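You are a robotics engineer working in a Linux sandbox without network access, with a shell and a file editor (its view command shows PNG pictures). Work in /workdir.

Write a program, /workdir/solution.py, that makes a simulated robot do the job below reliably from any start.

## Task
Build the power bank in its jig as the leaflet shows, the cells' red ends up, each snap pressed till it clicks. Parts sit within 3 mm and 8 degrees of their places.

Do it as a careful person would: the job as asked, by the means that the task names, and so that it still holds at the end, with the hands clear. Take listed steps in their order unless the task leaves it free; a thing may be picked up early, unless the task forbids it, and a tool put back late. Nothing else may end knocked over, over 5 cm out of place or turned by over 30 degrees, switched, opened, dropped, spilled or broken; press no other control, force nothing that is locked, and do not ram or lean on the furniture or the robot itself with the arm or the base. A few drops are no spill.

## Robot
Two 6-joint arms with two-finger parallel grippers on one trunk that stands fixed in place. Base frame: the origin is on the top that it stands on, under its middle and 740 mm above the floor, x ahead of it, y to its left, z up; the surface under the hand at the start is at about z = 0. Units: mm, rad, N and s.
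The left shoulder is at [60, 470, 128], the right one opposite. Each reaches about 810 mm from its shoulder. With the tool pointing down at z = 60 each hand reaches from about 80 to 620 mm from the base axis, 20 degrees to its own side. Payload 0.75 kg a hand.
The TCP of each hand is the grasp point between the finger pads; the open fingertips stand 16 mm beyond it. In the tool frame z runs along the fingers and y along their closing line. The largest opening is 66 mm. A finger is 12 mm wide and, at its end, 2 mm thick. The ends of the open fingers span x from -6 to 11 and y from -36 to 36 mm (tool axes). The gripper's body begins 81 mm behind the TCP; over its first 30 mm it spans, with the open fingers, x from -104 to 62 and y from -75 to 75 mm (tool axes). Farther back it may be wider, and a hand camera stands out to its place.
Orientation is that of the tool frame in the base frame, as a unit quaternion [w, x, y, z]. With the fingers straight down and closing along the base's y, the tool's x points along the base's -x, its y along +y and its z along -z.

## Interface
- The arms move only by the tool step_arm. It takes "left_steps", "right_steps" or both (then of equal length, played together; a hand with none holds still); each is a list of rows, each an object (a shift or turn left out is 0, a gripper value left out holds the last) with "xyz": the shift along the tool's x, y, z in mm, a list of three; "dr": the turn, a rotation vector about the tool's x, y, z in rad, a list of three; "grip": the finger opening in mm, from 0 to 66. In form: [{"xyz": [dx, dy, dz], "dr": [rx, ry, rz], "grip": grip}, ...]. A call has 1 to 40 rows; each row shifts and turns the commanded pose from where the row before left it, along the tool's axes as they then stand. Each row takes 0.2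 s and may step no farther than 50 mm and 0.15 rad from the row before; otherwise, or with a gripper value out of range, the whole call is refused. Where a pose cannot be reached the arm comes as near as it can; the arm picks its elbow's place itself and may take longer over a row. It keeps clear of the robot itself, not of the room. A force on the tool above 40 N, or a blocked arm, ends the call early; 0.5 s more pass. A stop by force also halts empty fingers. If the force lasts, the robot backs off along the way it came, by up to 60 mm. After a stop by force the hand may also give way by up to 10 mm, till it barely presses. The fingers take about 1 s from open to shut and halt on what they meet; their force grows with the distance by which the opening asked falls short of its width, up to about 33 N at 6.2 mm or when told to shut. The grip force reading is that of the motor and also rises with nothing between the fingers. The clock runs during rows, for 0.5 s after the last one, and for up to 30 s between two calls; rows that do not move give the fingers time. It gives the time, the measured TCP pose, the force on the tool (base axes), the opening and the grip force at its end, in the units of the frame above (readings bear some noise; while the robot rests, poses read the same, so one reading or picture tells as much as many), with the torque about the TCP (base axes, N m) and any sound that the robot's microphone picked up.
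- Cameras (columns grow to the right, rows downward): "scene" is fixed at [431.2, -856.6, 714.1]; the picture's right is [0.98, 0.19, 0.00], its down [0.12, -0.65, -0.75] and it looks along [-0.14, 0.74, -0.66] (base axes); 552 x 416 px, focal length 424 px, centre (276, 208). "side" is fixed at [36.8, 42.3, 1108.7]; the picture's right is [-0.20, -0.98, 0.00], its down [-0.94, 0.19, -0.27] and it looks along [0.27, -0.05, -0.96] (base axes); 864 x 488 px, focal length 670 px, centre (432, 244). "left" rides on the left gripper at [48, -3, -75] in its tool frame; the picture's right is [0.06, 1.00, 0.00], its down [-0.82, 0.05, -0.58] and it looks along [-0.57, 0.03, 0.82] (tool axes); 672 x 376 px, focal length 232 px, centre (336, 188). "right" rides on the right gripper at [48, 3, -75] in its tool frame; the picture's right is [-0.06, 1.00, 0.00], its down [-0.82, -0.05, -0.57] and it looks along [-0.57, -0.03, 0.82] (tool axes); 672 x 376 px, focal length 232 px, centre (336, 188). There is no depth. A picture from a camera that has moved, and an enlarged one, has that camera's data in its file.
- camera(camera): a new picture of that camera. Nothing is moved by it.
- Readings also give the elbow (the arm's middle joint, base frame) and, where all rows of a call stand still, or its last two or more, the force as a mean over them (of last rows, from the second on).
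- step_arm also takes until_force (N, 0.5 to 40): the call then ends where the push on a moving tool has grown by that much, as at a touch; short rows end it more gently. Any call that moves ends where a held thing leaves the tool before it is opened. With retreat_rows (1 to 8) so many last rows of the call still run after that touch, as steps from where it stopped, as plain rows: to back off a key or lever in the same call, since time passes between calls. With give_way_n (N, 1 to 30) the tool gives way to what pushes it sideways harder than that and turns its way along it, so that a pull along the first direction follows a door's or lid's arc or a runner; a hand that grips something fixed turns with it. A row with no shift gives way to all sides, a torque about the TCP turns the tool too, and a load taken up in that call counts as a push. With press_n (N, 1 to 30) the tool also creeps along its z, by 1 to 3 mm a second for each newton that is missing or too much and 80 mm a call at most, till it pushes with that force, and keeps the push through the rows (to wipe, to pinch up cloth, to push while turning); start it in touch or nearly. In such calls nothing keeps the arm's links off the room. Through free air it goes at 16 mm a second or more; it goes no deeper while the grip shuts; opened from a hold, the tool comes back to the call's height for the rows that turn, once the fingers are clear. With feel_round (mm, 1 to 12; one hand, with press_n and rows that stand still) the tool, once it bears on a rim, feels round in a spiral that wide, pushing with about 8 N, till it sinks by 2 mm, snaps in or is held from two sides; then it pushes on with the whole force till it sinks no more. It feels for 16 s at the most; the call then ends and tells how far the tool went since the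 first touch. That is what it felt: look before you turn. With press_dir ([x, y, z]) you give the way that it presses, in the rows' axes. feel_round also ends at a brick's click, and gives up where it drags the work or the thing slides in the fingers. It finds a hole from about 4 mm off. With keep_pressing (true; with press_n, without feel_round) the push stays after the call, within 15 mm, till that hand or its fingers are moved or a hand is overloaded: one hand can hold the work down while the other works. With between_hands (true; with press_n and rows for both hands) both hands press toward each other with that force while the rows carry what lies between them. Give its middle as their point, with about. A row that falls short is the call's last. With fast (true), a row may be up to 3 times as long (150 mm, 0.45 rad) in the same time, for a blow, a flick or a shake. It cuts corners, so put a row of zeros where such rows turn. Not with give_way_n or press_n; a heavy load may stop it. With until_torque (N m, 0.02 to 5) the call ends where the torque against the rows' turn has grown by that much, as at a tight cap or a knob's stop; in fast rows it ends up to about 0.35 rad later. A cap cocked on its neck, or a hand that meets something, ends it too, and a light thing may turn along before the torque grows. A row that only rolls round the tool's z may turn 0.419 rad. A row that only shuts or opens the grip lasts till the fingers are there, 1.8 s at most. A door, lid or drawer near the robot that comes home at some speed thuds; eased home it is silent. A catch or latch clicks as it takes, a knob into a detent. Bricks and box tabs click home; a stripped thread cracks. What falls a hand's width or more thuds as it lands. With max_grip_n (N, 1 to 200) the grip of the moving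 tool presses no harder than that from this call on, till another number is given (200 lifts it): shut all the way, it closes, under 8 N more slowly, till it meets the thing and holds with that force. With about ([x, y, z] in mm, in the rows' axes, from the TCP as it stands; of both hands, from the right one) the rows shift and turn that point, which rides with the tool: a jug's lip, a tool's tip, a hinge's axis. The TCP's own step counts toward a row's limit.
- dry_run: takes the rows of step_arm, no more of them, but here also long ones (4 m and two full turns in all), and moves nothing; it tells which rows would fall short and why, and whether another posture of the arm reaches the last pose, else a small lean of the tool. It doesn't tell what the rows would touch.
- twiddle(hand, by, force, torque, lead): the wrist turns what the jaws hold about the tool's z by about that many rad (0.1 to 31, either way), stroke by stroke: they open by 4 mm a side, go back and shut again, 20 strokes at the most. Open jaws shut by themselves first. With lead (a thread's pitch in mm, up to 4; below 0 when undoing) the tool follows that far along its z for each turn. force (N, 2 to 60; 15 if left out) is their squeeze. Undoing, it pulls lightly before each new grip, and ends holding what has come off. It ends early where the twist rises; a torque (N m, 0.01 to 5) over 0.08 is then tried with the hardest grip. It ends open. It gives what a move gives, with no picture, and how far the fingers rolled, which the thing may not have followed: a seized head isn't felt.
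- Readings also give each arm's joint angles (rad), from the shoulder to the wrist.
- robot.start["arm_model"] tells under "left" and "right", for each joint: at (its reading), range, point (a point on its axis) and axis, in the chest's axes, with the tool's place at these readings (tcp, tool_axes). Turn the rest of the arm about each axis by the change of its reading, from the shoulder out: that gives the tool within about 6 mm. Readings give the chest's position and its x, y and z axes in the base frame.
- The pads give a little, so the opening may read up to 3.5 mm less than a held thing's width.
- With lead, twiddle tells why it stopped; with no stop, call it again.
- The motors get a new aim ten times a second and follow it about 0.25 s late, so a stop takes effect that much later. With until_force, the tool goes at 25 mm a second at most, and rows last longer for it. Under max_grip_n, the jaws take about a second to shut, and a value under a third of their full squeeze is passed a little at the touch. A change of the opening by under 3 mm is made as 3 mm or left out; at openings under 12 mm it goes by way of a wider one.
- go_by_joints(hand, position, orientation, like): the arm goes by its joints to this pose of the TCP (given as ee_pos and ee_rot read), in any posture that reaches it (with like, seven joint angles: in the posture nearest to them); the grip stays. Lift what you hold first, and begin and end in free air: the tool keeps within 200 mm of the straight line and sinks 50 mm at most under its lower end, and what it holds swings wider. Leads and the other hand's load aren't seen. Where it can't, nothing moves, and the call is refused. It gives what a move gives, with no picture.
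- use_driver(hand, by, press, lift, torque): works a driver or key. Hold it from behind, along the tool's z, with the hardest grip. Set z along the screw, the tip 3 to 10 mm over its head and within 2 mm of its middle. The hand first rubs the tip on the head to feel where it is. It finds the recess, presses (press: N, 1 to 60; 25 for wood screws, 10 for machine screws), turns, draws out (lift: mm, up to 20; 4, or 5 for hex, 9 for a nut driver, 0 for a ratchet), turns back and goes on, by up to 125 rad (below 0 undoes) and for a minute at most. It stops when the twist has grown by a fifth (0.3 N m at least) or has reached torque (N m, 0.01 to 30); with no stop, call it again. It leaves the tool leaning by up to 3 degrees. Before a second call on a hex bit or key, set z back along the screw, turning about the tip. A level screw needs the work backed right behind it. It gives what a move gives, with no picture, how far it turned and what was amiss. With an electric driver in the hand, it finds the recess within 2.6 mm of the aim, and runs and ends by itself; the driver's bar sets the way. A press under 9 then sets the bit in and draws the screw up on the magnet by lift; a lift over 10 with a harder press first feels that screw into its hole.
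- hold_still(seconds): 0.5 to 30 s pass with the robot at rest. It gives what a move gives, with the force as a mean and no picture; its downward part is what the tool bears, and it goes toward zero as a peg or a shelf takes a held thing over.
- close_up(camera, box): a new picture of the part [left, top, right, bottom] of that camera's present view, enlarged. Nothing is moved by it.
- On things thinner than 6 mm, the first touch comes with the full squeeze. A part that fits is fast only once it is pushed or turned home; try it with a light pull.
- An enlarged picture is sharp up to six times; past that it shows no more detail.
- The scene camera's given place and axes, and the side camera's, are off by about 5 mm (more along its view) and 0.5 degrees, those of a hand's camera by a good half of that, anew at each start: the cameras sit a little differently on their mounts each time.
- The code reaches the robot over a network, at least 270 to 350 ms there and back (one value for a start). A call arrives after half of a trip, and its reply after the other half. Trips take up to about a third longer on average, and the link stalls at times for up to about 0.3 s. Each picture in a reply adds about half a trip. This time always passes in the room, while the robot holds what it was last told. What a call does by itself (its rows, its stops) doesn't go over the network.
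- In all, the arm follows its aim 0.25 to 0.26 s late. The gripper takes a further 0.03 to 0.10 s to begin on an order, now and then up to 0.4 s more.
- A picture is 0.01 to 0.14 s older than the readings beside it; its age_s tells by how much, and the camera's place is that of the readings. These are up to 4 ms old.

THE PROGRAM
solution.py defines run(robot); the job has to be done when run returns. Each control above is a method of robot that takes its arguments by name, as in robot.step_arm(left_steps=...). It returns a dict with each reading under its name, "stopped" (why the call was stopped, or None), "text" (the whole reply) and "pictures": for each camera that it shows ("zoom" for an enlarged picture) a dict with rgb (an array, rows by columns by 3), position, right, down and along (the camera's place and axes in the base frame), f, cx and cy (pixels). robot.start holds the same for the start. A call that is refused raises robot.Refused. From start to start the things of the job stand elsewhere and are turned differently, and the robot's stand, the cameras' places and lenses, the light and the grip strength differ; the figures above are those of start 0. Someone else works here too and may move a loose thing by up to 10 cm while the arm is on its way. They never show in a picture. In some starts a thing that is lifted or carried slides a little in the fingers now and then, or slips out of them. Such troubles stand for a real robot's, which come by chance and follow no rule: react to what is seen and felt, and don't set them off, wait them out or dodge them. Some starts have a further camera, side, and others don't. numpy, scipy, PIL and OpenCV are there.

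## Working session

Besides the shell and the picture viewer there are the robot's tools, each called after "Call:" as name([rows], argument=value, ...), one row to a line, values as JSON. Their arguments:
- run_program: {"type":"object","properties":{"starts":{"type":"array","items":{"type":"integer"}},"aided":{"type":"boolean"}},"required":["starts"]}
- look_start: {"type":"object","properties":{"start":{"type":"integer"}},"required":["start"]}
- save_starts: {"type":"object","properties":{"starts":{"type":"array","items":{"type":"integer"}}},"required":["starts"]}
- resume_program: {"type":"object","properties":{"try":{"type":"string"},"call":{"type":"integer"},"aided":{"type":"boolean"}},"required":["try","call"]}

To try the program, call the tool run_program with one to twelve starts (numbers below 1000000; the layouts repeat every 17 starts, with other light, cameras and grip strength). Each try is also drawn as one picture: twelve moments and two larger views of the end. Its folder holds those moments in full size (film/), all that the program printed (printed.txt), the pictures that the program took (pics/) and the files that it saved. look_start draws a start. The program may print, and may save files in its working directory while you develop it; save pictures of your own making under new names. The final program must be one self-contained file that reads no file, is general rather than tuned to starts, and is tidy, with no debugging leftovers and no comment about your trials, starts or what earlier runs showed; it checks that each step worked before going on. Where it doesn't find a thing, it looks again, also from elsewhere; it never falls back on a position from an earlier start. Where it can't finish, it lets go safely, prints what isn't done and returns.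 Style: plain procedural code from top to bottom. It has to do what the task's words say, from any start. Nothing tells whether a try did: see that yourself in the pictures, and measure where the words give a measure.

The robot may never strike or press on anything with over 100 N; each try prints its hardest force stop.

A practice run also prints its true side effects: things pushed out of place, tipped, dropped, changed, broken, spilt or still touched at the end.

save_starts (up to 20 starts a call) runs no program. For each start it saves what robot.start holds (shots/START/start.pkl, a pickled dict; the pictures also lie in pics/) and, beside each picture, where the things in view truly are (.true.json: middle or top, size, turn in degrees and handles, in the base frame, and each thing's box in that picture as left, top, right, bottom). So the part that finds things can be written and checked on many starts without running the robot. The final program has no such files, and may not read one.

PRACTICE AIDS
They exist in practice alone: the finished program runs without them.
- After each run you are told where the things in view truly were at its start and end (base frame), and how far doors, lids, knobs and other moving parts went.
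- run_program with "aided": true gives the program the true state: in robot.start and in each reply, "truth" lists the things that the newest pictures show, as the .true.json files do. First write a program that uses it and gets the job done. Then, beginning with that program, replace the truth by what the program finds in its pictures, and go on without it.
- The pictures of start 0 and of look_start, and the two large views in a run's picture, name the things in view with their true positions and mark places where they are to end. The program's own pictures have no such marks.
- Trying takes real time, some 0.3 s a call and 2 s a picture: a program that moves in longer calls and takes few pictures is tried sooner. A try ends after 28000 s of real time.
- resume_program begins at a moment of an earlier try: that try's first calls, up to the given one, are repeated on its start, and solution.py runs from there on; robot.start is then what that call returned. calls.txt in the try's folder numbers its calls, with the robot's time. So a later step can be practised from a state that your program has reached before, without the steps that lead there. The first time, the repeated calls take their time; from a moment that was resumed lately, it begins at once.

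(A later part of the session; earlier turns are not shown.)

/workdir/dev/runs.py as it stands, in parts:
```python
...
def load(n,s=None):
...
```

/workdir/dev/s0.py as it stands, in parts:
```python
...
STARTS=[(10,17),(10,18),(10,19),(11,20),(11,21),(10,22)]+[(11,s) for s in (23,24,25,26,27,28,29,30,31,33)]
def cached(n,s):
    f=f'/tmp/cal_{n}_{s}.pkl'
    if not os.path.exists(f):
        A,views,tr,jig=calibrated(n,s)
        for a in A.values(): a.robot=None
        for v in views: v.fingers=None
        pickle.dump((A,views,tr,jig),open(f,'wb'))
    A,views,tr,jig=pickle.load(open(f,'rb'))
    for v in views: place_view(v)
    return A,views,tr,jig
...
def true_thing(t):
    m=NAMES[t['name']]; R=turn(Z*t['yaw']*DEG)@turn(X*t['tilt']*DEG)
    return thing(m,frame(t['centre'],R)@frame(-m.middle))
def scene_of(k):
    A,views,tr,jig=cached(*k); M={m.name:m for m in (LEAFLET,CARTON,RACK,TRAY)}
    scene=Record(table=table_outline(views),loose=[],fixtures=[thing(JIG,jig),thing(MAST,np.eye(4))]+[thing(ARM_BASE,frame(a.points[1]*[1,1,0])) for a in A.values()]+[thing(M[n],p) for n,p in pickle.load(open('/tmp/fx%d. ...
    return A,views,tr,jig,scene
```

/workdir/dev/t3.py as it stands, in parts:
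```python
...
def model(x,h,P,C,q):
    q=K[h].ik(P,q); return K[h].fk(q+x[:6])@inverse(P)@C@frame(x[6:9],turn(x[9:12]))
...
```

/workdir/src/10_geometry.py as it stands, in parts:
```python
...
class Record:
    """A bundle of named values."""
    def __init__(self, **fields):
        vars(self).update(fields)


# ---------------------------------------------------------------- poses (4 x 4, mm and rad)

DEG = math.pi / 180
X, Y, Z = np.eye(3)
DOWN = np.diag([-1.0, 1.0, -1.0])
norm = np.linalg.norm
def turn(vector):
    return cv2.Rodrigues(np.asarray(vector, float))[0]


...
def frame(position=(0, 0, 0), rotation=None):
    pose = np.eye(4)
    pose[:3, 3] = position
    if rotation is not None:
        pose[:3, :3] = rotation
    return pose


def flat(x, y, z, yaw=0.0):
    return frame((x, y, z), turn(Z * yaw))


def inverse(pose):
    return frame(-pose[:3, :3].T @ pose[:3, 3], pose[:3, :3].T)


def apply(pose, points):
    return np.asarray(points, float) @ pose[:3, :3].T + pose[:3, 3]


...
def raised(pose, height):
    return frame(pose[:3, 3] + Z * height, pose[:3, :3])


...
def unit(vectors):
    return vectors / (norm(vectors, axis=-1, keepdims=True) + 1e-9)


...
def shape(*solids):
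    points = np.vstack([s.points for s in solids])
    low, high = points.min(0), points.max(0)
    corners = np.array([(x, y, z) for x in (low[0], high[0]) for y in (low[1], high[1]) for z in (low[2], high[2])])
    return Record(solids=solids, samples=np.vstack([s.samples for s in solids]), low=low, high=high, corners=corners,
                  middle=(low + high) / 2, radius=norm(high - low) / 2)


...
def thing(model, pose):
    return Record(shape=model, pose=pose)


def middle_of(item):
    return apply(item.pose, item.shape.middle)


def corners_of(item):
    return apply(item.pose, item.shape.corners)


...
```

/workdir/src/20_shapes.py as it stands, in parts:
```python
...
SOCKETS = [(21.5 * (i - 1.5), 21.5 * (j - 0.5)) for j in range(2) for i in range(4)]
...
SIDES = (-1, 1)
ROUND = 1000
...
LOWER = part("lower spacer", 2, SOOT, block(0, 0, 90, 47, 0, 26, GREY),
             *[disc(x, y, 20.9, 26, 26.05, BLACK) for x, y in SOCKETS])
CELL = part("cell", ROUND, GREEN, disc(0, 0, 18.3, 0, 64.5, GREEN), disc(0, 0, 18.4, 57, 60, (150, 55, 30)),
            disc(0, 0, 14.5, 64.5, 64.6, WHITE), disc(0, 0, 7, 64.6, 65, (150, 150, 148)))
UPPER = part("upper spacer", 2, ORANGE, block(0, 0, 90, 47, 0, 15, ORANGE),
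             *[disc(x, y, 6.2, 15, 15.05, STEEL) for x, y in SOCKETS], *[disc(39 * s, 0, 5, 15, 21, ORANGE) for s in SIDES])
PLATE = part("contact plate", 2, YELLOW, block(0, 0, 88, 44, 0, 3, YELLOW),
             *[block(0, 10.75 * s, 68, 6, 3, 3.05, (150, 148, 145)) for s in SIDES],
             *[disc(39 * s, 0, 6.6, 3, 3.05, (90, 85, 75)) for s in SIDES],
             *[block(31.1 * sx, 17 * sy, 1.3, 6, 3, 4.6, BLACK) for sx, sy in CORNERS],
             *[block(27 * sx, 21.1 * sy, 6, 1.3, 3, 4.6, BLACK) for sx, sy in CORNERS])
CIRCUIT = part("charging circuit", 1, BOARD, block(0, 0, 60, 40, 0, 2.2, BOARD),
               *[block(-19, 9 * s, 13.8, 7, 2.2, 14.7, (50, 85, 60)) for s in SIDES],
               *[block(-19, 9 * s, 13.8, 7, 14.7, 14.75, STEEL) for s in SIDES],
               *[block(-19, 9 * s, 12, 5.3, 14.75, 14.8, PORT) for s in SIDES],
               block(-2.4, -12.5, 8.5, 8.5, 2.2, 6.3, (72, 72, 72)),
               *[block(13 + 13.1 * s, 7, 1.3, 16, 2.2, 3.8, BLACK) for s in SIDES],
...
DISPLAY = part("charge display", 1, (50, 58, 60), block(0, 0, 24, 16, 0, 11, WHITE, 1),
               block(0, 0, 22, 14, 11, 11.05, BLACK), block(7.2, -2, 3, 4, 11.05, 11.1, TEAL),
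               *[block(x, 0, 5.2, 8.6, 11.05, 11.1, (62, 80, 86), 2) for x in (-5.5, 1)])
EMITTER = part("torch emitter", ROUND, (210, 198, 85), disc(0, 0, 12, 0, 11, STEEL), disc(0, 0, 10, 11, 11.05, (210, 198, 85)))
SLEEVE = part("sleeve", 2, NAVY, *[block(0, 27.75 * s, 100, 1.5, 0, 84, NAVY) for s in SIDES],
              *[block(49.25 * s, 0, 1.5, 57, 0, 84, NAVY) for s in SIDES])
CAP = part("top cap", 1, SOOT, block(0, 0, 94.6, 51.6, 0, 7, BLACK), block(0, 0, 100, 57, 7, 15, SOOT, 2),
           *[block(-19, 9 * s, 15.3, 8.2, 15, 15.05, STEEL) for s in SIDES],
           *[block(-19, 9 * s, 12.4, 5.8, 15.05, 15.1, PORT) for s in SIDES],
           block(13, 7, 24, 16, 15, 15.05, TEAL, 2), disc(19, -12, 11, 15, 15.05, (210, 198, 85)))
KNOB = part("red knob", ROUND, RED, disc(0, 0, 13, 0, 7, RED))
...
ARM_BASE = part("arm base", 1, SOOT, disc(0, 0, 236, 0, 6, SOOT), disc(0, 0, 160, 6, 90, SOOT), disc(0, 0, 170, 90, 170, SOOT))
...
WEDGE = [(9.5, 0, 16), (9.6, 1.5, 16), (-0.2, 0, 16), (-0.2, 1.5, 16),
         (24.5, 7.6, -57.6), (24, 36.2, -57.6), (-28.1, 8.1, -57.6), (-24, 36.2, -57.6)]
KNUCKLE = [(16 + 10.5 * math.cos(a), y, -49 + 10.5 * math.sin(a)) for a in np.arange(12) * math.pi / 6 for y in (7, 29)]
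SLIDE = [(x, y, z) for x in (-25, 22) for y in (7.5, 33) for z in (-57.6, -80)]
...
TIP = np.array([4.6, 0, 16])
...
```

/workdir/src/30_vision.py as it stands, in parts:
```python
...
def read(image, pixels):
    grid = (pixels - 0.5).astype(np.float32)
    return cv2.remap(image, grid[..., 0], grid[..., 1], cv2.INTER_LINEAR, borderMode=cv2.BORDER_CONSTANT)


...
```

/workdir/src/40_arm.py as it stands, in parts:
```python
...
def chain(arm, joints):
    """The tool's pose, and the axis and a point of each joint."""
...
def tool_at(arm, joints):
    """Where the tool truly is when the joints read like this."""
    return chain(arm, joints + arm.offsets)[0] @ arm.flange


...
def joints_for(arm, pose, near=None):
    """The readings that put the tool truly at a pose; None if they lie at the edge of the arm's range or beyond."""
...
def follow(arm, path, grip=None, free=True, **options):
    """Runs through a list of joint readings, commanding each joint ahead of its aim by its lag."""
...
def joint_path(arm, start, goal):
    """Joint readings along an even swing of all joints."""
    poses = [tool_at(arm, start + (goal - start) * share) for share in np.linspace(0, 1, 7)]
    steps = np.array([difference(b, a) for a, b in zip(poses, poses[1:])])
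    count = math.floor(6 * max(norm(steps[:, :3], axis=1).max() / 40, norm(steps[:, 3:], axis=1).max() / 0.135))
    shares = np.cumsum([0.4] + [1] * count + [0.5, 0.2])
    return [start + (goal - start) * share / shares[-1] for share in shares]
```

View /workdir/view/a.png

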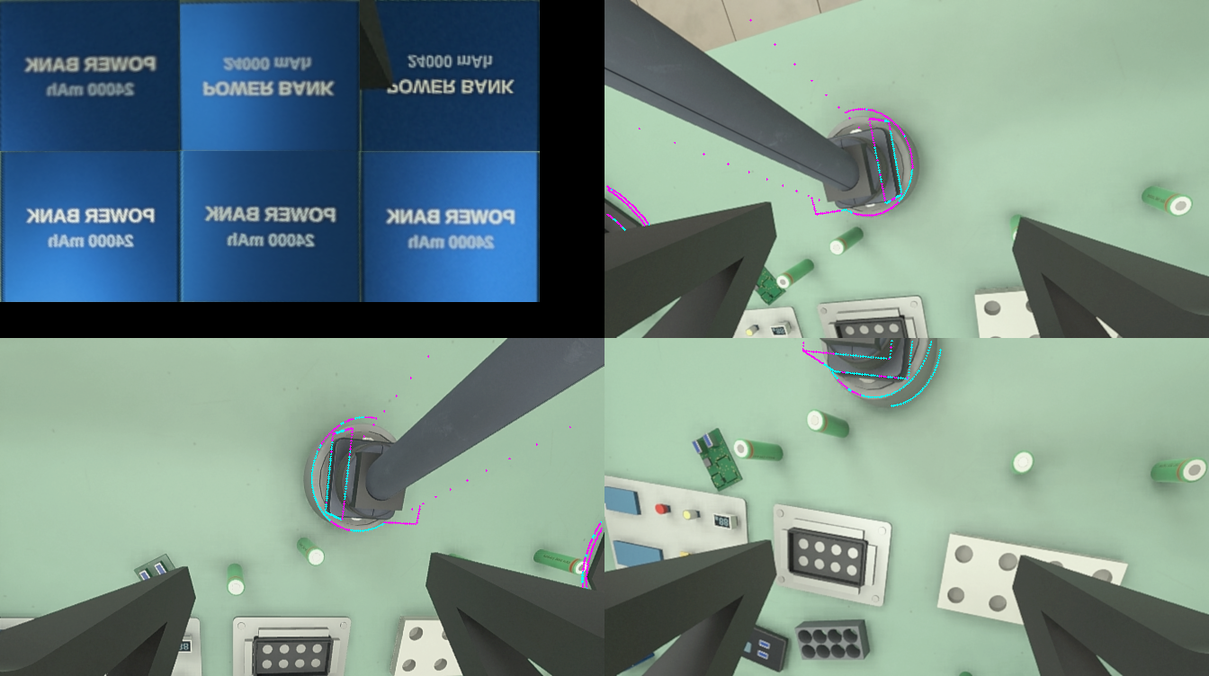

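```bash
cd /workdir && cat > src/60_space.py <<'E'

# ---------------------------------------------------------------- keeping clear of things

def surface(points, spacing):
    """Points spread over the surface of the convex hull of the given ones."""
    points, found = np.asarray(points, float), []
    for a, b, c in points[ConvexHull(points).simplices]:
        count = math.ceil(2 * max(norm(b - a), norm(c - a), norm(c - b)) / spacing)
        found += [a + (b - a) * i / count + (c - a) * j / count for i in range(count + 1) for j in range(count + 1 - i)]
    found = np.array(found)
    return np.vstack([points, found[np.unique(np.floor(found / spacing), axis=0, return_index=True)[1]]])


def box_surface(low, high, spacing):
    return surface([(x, y, z) for x in (low[0], high[0]) for y in (low[1], high[1]) for z in (low[2], high[2])], spacing)


FINGER_POINTS = np.vstack([surface(WEDGE, 3)[surface(WEDGE, 3)[:, 2] > -4], surface(WEDGE, 9), surface(KNUCKLE, 12), surface(SLIDE, 14)])
BODY_POINTS = np.vstack([box_surface((-32, -75, -104), (32, 75, -81), 16), box_surface((30, -24, -110), (70, 24, -62), 16),
                         box_surface((-112, -27, -170), (-45, 27, -92), 16), box_surface((-45, -45, -215), (45, 45, -104), 26)])
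LINK_RADIUS = 48
TALLEST_LOOSE = 66


def clearance(points, things, most=30.0):
    """The least distance from the points to the things, if it is under the given one."""
    low, high = points.min(0), points.max(0)
    for item in things:
        corners = corners_of(item)
        if (corners.min(0) - high).max() > most or (low - corners.max(0)).max() > most:
            continue
        local = apply(inverse(item.pose), points)
        local = local[np.maximum(item.shape.low - local, local - item.shape.high).max(1) < most]
        for piece in item.shape.solids if len(local) else []:
            if np.ptp(piece.points[:, 2]) > 0.2:
                most = min(most, (local @ piece.planes[:, :3].T + piece.planes[:, 3]).max(1).min())
    return most


def hand_points(tool, opening):
    finger = FINGER_POINTS + Y * opening / 2
    return apply(tool, np.vstack([finger, finger * [1, -1, 1], BODY_POINTS]))


def link_clearance(arm, joints, things):
    points = chain(arm, joints + arm.offsets)[2]
    forearm = np.linspace(points[2], points[4], 12)
    tall = [item for item in things if corners_of(item)[:, 2].max() > 100 and item.shape is not ARM_BASE]
    return min(clearance(forearm, tall, LINK_RADIUS + 30), forearm[:, 2].min() - TALLEST_LOOSE / 2) - LINK_RADIUS


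def carried_points(arm, joints):
    """Points on the hand and on what it holds."""
    tool = tool_at(arm, joints)
    points = hand_points(tool, arm.opening)
    return points if arm.held is None else np.vstack([points, apply(tool @ arm.in_hand, outline_points(arm.held.shape))])


def outline_points(model):
    return model.samples[::max(1, len(model.samples) // 150), :3]


def obstacles(scene, but=None):
    held = [arm.held for arm in scene.arms]
    return [item for item in scene.fixtures + scene.built + scene.loose if item is not but and item not in held]


def headroom(arm, joints, things):
    """How far the arm and its load are from the things, and from any loose thing that may have been moved."""
    points = carried_points(arm, joints)
    return min(clearance(points, things), points[:, 2].min() - TALLEST_LOOSE, link_clearance(arm, joints, things))


def ascent(arm, joints, things):
    """A way up into free air, straight as far as the arm's range lets it be."""
    path = [joints]
    while len(path) < 11 and headroom(arm, path[-1], things) < 24:
        higher = joints_for(arm, raised(tool_at(arm, path[-1]), 18), path[-1])
        path.append(path[-1] - np.eye(6)[1] * 0.035 if higher is None or higher[2] < 0.45 else higher)
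    return path


def travel(scene, arm, goal):
    """Takes the arm to the given joint readings through free air."""
    for other in scene.arms:
        if other is not arm and abs(other.joints - other.rest).max() > 0.2 and goal is not arm.rest:
            travel(scene, other, other.rest)
    things = obstacles(scene)
    for _ in range(3):
        up, down = ascent(arm, arm.joints, things), ascent(arm, goal, things)[::-1]
        ends = np.array([up[-1], down[0]])
        drawn_in = np.c_[ends[:, 0], np.tile([-0.2, 1.5, 0, 1.5], (2, 1)), ends[:, 5]]
        enough = min(18, headroom(arm, ends[0], things) - 2, headroom(arm, ends[1], things) - 2)
        routes = []
        for stops in ([], [ends.mean(0) - np.eye(6)[1] * 0.12], list(ends - np.eye(6)[1] * 0.15), list(drawn_in)):
            stops = [ends[0]] + stops + [ends[1]]
            path = [joints for a, b in zip(stops, stops[1:]) for joints in joint_path(arm, a, b)]
            routes.append((min(headroom(arm, joints, things) for joints in path), path))
            if routes[-1][0] >= enough:
                break
        room, path = max(routes, key=lambda route: route[0])
        if room < min(enough, 3):
            raise Setback("no clear way for the %s arm" % arm.name)
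        if follow(arm, up[1:] + path + down[1:]):
            return
    raise Setback("the %s arm was stopped on its way" % arm.name)
E
cat > src/65_plan.py <<'E'

# ---------------------------------------------------------------- choosing an arm and a grasp

STANDOFF = 70  # how far back along the fingers the hand looks at a part before it takes it


def grasp(x, low, width, heading, tilt, cost=0.0):
    """A pinch about the upright at x, with the fingertips reaching down to the height low (in the part's axes)."""
    rotation = turn(Z * heading * DEG) @ turn(Y * tilt * DEG) @ DOWN
    tip = np.array([x, 0, low + 4.85 * abs(math.sin(tilt * DEG))]) + rotation[:, 2] * [5, 5, 0]
    return Record(pose=frame(tip - rotation @ TIP, rotation), width=width, cost=cost + (tilt / 22) ** 2)


def wall_pinch(top, tilt, flip):
    """A pinch on the narrow wall of the sleeve, at one of its open ends."""
    rotation = (np.eye(3) if top else turn(X * math.pi)) @ turn(X * tilt * DEG) @ turn(Z * flip * math.pi / 2) @ DOWN
    tip = np.array([49.25, 0, 84 if top else 0]) + 19 * rotation[:, 2] - Y * 9 * rotation[1, 2] / abs(rotation[2, 2])
    return Record(pose=frame(tip - rotation @ TIP, rotation), width=1.5, cost=3 + ((abs(tilt) - 45) / 15) ** 2)


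TILTS = (0, -10, 10, -20, 20, -30, 30, -40)
GRASPS = {
    LOWER: [grasp(x, 13, 47, 0, tilt, abs(x) / 15) for x in (0, -22, 22) for tilt in TILTS],
    CELL: [grasp(0, 53 - abs(tilt) / 10, 18.3, 0, tilt) for tilt in TILTS + (40, -50, 50)],
    UPPER: [grasp(x, 2.5, 47, 0, tilt, abs(x) / 15) for x in (0, -22, 22) for tilt in TILTS],
    PLATE: [grasp(0, low, 44, 0, tilt, 3 * (low > 0)) for low in (-2, 0.2) for tilt in TILTS],
    CIRCUIT: [grasp(-19, 4.5, 25, heading, tilt) for heading in (0, 180) for tilt in TILTS],
    EMITTER: [grasp(0, 3, 12, 0, tilt) for tilt in TILTS],
    DISPLAY: [grasp(0, 3, width, heading + half, tilt) for width, heading in ((16, 0), (24, 90)) for half in (0, 180) for tilt in TILTS],
    SLEEVE: [grasp(x, 62, 57, 0, tilt, abs(x + 20) / 30) for x in (-20, 0, 20) for tilt in TILTS]
            + [wall_pinch(top, side * tilt, flip) for top in (True, False) for side in SIDES for tilt in (35, 45) for flip in SIDES],
    CAP: [grasp(x, 7.5, 57, heading, tilt, abs(x) / 15) for x in (0, -22, 22) for heading in (0, 180) for tilt in TILTS],
    KNOB: [grasp(0, 1.5, 13, 0, tilt) for tilt in TILTS],
}


def equivalents(model, pose):
    """The poses in which a part looks as it does in this one."""
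    count = min(model.repeats, 24)
    if model.repeats == ROUND and abs(pose[2, 2]) < 0.99:
        pose = pose @ flat(0, 0, 0, math.atan2(pose[2, 1], pose[2, 0]))
    return [pose @ flat(0, 0, 0, 2 * math.pi * k / count) for k in range(count)]


def backed(tool, distance):
    return tool @ frame(-Z * distance)


def strain(arm, tool, rise):
    """A quick measure of how awkward a pose of the tool is for an arm; infinite where it is out of the question."""
    wrist = apply(tool, -200 * Z) - arm.points[1]
    stretch = max(norm(wrist), norm(wrist + Z * rise), norm(wrist - tool[:3, 2] * STANDOFF))
    if stretch > 594 or tool[2, 2] > -0.45 or norm(wrist[:2]) < 110:
        return math.inf
    outward = unit(wrist * [1, 1, 0])
    sideways = np.cross(outward, tool[:3, 2])[2]
    return (max(stretch - 520, 0) / 35) ** 2 + (2 * sideways) ** 2 + 0.5 * (1 + tool[:3, 0] @ outward)


def stance(arm, hold, pose, site):
    """How an arm holds a part in a pose at a site, with a cost; None if it can't come and go there."""
    tool = pose @ hold.pose
    for drop in site.drops:
        lowest = hand_points(raised(tool, drop), hold.width)
        if lowest[:, 2].min() > -0.1 and clearance(lowest, site.things, 1) > 0.4:
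            break
    else:
        return None
    tool = raised(tool, drop)
    joints = joints_for(arm, tool)
    if joints is None:
        return None
    away = [joints_for(arm, goal, joints) for goal in (backed(tool, STANDOFF), raised(tool, site.rise - drop))]
    if any(stop is None for stop in away) or min(link_clearance(arm, stop, site.things) for stop in away + [joints]) < 5:
        return None
    best = None
    for gap in site.gaps:
        opening = min(hold.width + 2 * gap, 66)
        points = [hand_points(backed(tool, distance), opening) for distance in (0, 12, 28, 48, STANDOFF)]
        room = min(clearance(points[0][-len(BODY_POINTS):], site.things, 16) - 4, clearance(np.vstack(points), site.things, 12),
                   clearance(hand_points(raised(tool, site.rise / 2), hold.width), site.things, 12), points[0][-len(BODY_POINTS):, 2].min() - 6)
        cost = 9 / (room + 1) + 4 / gap + 2 * drop / (site.drops[-1] + 1) + 8 * max(abs(joints[5]) - 2.6, 0) + 8 * max(joints[4] - 1.9, 0)
        if room > site.least and (best is None or cost < best.cost):
            best = Record(arm=arm, hold=hold, pose=pose, joints=joints, opening=opening, drop=drop, room=room, cost=cost)
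    return best


def best_stance(arm, hold, site, limit=math.inf):
    """The cheapest stance over all poses that are alike at a site; None if none costs less than the limit."""
    if (arm, hold) not in site.stances:
        best = None
        for awkward, pose in sorted(((strain(arm, pose @ hold.pose, site.rise), pose) for pose in site.poses), key=lambda s: s[0]):
            if awkward + 1 >= (best.cost if best else 40):
                break
            found = stance(arm, hold, pose, site)
            if found:
                found.cost += awkward
                best = found if best is None or found.cost < best.cost else best
        site.stances[arm, hold] = best
    best = site.stances[arm, hold]
    return best if best and best.cost < limit else None


def make_site(model, pose, things, rise=25, drops=(0,), gaps=(9, 4.5), least=1.2):
    near = [item for item in things if norm(middle_of(item) - pose[:3, 3]) < 420 + item.shape.radius]
    return Record(pose=pose, poses=equivalents(model, pose), things=near, rise=rise, drops=drops, gaps=gaps, least=least, stances={})


def best_move(scene, model, source, target, shunned=(), limit=math.inf):
    """The cheapest way for one hand to take a part from one site to another; None if there is none."""
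    def floor(arm, hold):
        return hold.cost + 2 + sum(min(strain(arm, pose @ hold.pose, site.rise) for pose in site.poses) for site in (source, target))

    best = None
    for least, arm, hold in sorted(((floor(arm, hold), arm, hold) for arm in scene.arms for hold in GRASPS[model]), key=lambda s: s[0]):
        if least >= limit:
            break
        doubt = hold.cost + 2 * shunned.count(hold)
        take = best_stance(arm, hold, source, limit - doubt - 1)
        put = take and best_stance(arm, hold, target, limit - doubt - take.cost)
        if put:
            limit = doubt + take.cost + put.cost
            best = Record(take=take, put=put, cost=limit, target=target)
    return best
E
python3 - <<'E'
p='/workdir/src/10_geometry.py'; s=open(p).read()
s=s.replace('''        vars(self).update(fields)

''','''        vars(self).update(fields)


class Setback(Exception):
    """A step did not go as planned."""

''')
open(p,'w').write(s)
E
cat > dev/t6.py <<'E'
t0=__import__('time').time()
exec(open('/workdir/dev/s0.py').read())
print(time.time()-t0,len(FINGER_POINTS),len(BODY_POINTS))
M={m.name:m for m in GRASPS}
SE=[(LOWER,flat(0,0,10),40,(0,)),]+[(CELL,flat(x,y,10),80,(0,4,8,11,14,17,20)) for x,y in SOCKETS]+[(UPPER,flat(0,0,64),35,(0,)),(PLATE,flat(0,0,79),25,(0,1,2,3)),(CIRCUIT,flat(0,0,82),25,(0,)),(EMITTER,flat(19,-12,84.2),30,(0,)),(DISPLAY,flat(13,7,84.2),30,(0,)),(SLEEVE,flat(0,0,16),100,(0,)),(CAP,flat(0,0,93),30,(0,1)),(KNOB,flat(36,0,108),25,(0,))]
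def g(k):
    A,views,tr,jig,scene=scene_of(k); scene.arms=list(A.values()); scene.built=[]; t0=time.process_time()
    scene.loose=[true_thing(t) for t in tr if t['name']!='electronics board']; scene.loose+=[thing(M[n],p) for n,p in pickle.load(open('/tmp/lo%d.pkl'%k[1],'rb')) if n=='red knob' or (n=='torch emitter' and k[1]==25)]
    o=[]
    for m,seat,rise,drops in SE:
        best=None
        for it in [i for i in scene.loose if i.shape is m]:
            th=obstacles(scene,it); mv=best_move(scene,m,make_site(m,it.pose,th),make_site(m,jig@seat,th,rise,drops,(2.5,),.3),limit=best[0].cost if best else 99)
            if mv: best=(mv,it)
        if best: mv,it=best; o.append('%s%d/%d'%(mv.take.arm.name[0],round(math.acos(-mv.take.hold.pose[2,2])/DEG),mv.cost))
        else: o.append(m.name[:3].upper())
        scene.loose.remove(it); scene.built.append(thing(m,jig@seat))
    return '%d %s t%.0f'%(k[1],' '.join(o),time.process_time()-t0)
from multiprocessing import Pool
with Pool(2) as p: print('\n'.join(p.map(g,STARTS)))
E
export OPENBLAS_NUM_THREADS=1; time python3 dev/t6.py
```

```text
0.9015793800354004 310 365multiprocessing.pool.RemoteTraceback: 
"""
Traceback (most recent call last):
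  File "/workdir/dev/t6.py", line 13, in g
    th=obstacles(scene,it); mv=best_move(scene,m,make_site(m,it.pose,th),make_site(m,jig@seat,th,rise,drops,(2.5,),.3),limit=best[0].cost if best else 99)
                               ~~~~~~~~~^^^^^^^^^^^^^^^^^^^^^^^^^^^^^^^^^^^^^^^^^^^^^^^^^^^^^^^^^^^^^^^^^^^^^^^^^^^^^^^^^^^^^^^^^^^^^^^^^^^^^^^^^^^^^^^^^^
  File "/workdir/src/65_plan.py", line 119, in best_move
    take = best_stance(arm, hold, source, limit - doubt - 1)
  File "/workdir/src/65_plan.py", line 90, in best_stance
    if (arm, hold) not in site.stances:
       ^^^^^^^^^^^^^^^^^^^^^^^^^^^^^^^
TypeError: unhashable type: 'types.SimpleNamespace'
"""

The above exception was the direct cause of the following exception:

Traceback (most recent call last):
  File "/workdir/dev/t6.py", line 20, in <module>
    with Pool(2) as p: print('\n'.join(p.map(g,STARTS)))
                                       ~~~~~^^^^^^^^^^
TypeError: unhashable type: 'types.SimpleNamespace'

real	0m1.827s
user	0m2.451s
sys	0m0.156s
```

```bash
cd /workdir && sed -i "s|    A,views,tr,jig=pickle.load(open(f,'rb'))|    A,views,tr,jig=pickle.load(open(f,'rb')); A={h:Record(**vars(a)) for h,a in A.items()}; views=[Record(**{**vars(v),'arm':A[v.arm.name]}) for v in views]|" dev/s0.py; export OPENBLAS_NUM_THREADS=1; time python3 dev/t6.py
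```

```text
0.9960041046142578 310 365
17 l20/10 r0/3 r0/3 r10/3 r10/3 r20/7 l30/10 l30/11 l30/12 l30/7 r0/9 r0/5 r0/6 r0/6 r45/14 r10/6 r0/7 t23
18 l20/8 r0/3 r20/4 r20/4 r20/5 r20/7 l30/10 l30/11 l30/12 l30/6 r0/9 r10/6 r0/6 r0/6 r45/16 r0/5 r0/6 t27
19 r10/8 l10/3 l10/4 r10/4 r10/4 l10/5 l20/9 l30/10 CEL l10/4 r10/10 r20/6 r10/7 r10/8 SLE r10/7 r10/6 t19
20 r0/6 r0/3 r10/4 l20/4 l20/5 l0/6 l10/8 l30/9 l30/11 l10/5 r0/9 r0/5 r0/6 r0/7 r45/13 r0/5 r0/6 t36
21 r20/8 l0/3 l0/3 l10/4 l10/4 l10/5 l20/9 l30/9 l30/9 l10/4 r20/11 l10/8 r20/8 r20/11 r45/14 r20/7 r20/7 t27
22 l20/7 r10/3 r10/3 r20/4 r20/5 r20/7 l30/9 l30/9 l30/10 l20/6 r10/9 r10/7 r0/7 r0/7 SLE r0/7 r0/6 t26
23 l20/9 r10/3 r10/3 r10/3 r10/3 r10/5 l30/9 l30/9 r30/9 l20/6 r10/9 r10/6 r0/6 r10/7 r45/13 r10/5 r0/6 t29
24 l10/6 r0/3 r10/3 r10/3 r10/4 l0/6 l10/8 r10/8 l30/9 l30/6 r0/9 r0/5 r0/6 r0/7 r45/14 r10/7 r0/6 t34
25 l20/6 r10/3 r0/3 r10/4 r20/4 r10/6 l20/9 l30/9 l30/10 l20/5 r0/9 r10/5 r0/6 r0/7 r45/17 r0/6 r0/6 t30
26 r20/8 l10/3 l10/3 r10/3 l20/4 l0/4 l10/7 l10/8 CEL l10/4 r10/9 r10/5 r10/6 r10/7 r45/14 r10/6 r10/6 t24
27 r30/11 r10/3 r10/4 r20/5 r30/6 l20/8 l30/9 l30/9 l30/10 l20/6 r10/9 r10/5 r0/7 r0/7 r45/14 r10/5 r0/6 t24
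28 l20/7 r10/3 r10/3 r10/4 r20/5 r20/8 l30/9 l30/9 l30/10 l20/6 r10/9 r10/5 r0/7 r10/7 r45/14 r10/6 r0/6 t24
29 l20/8 r10/3 r10/3 r10/3 r10/4 r20/7 l30/9 r30/10 l40/11 l20/5 r10/9 r10/5 r0/7 r10/7 r45/14 r10/6 r0/6 t30
30 r10/6 r0/3 r0/3 r0/3 r20/5 r30/8 l30/10 l30/11 CEL l30/6 r0/9 r10/8 r0/6 r0/6 r45/13 r0/5 r0/6 t20
31 l10/6 r0/3 r10/3 l20/4 r20/4 l0/6 l10/8 l20/9 l30/9 l10/5 r0/9 r0/5 r0/6 r0/7 r45/13 l20/6 r0/6 t38
33 l0/6 l0/3 l0/3 l0/3 l0/3 l0/4 l10/6 l10/7 l10/7 l10/4 r30/12 r30/9 r20/9 l10/10 r45/16 r30/9 r20/8 t43
real	4m10.098s
user	7m36.346s
sys	0m0.301s
```

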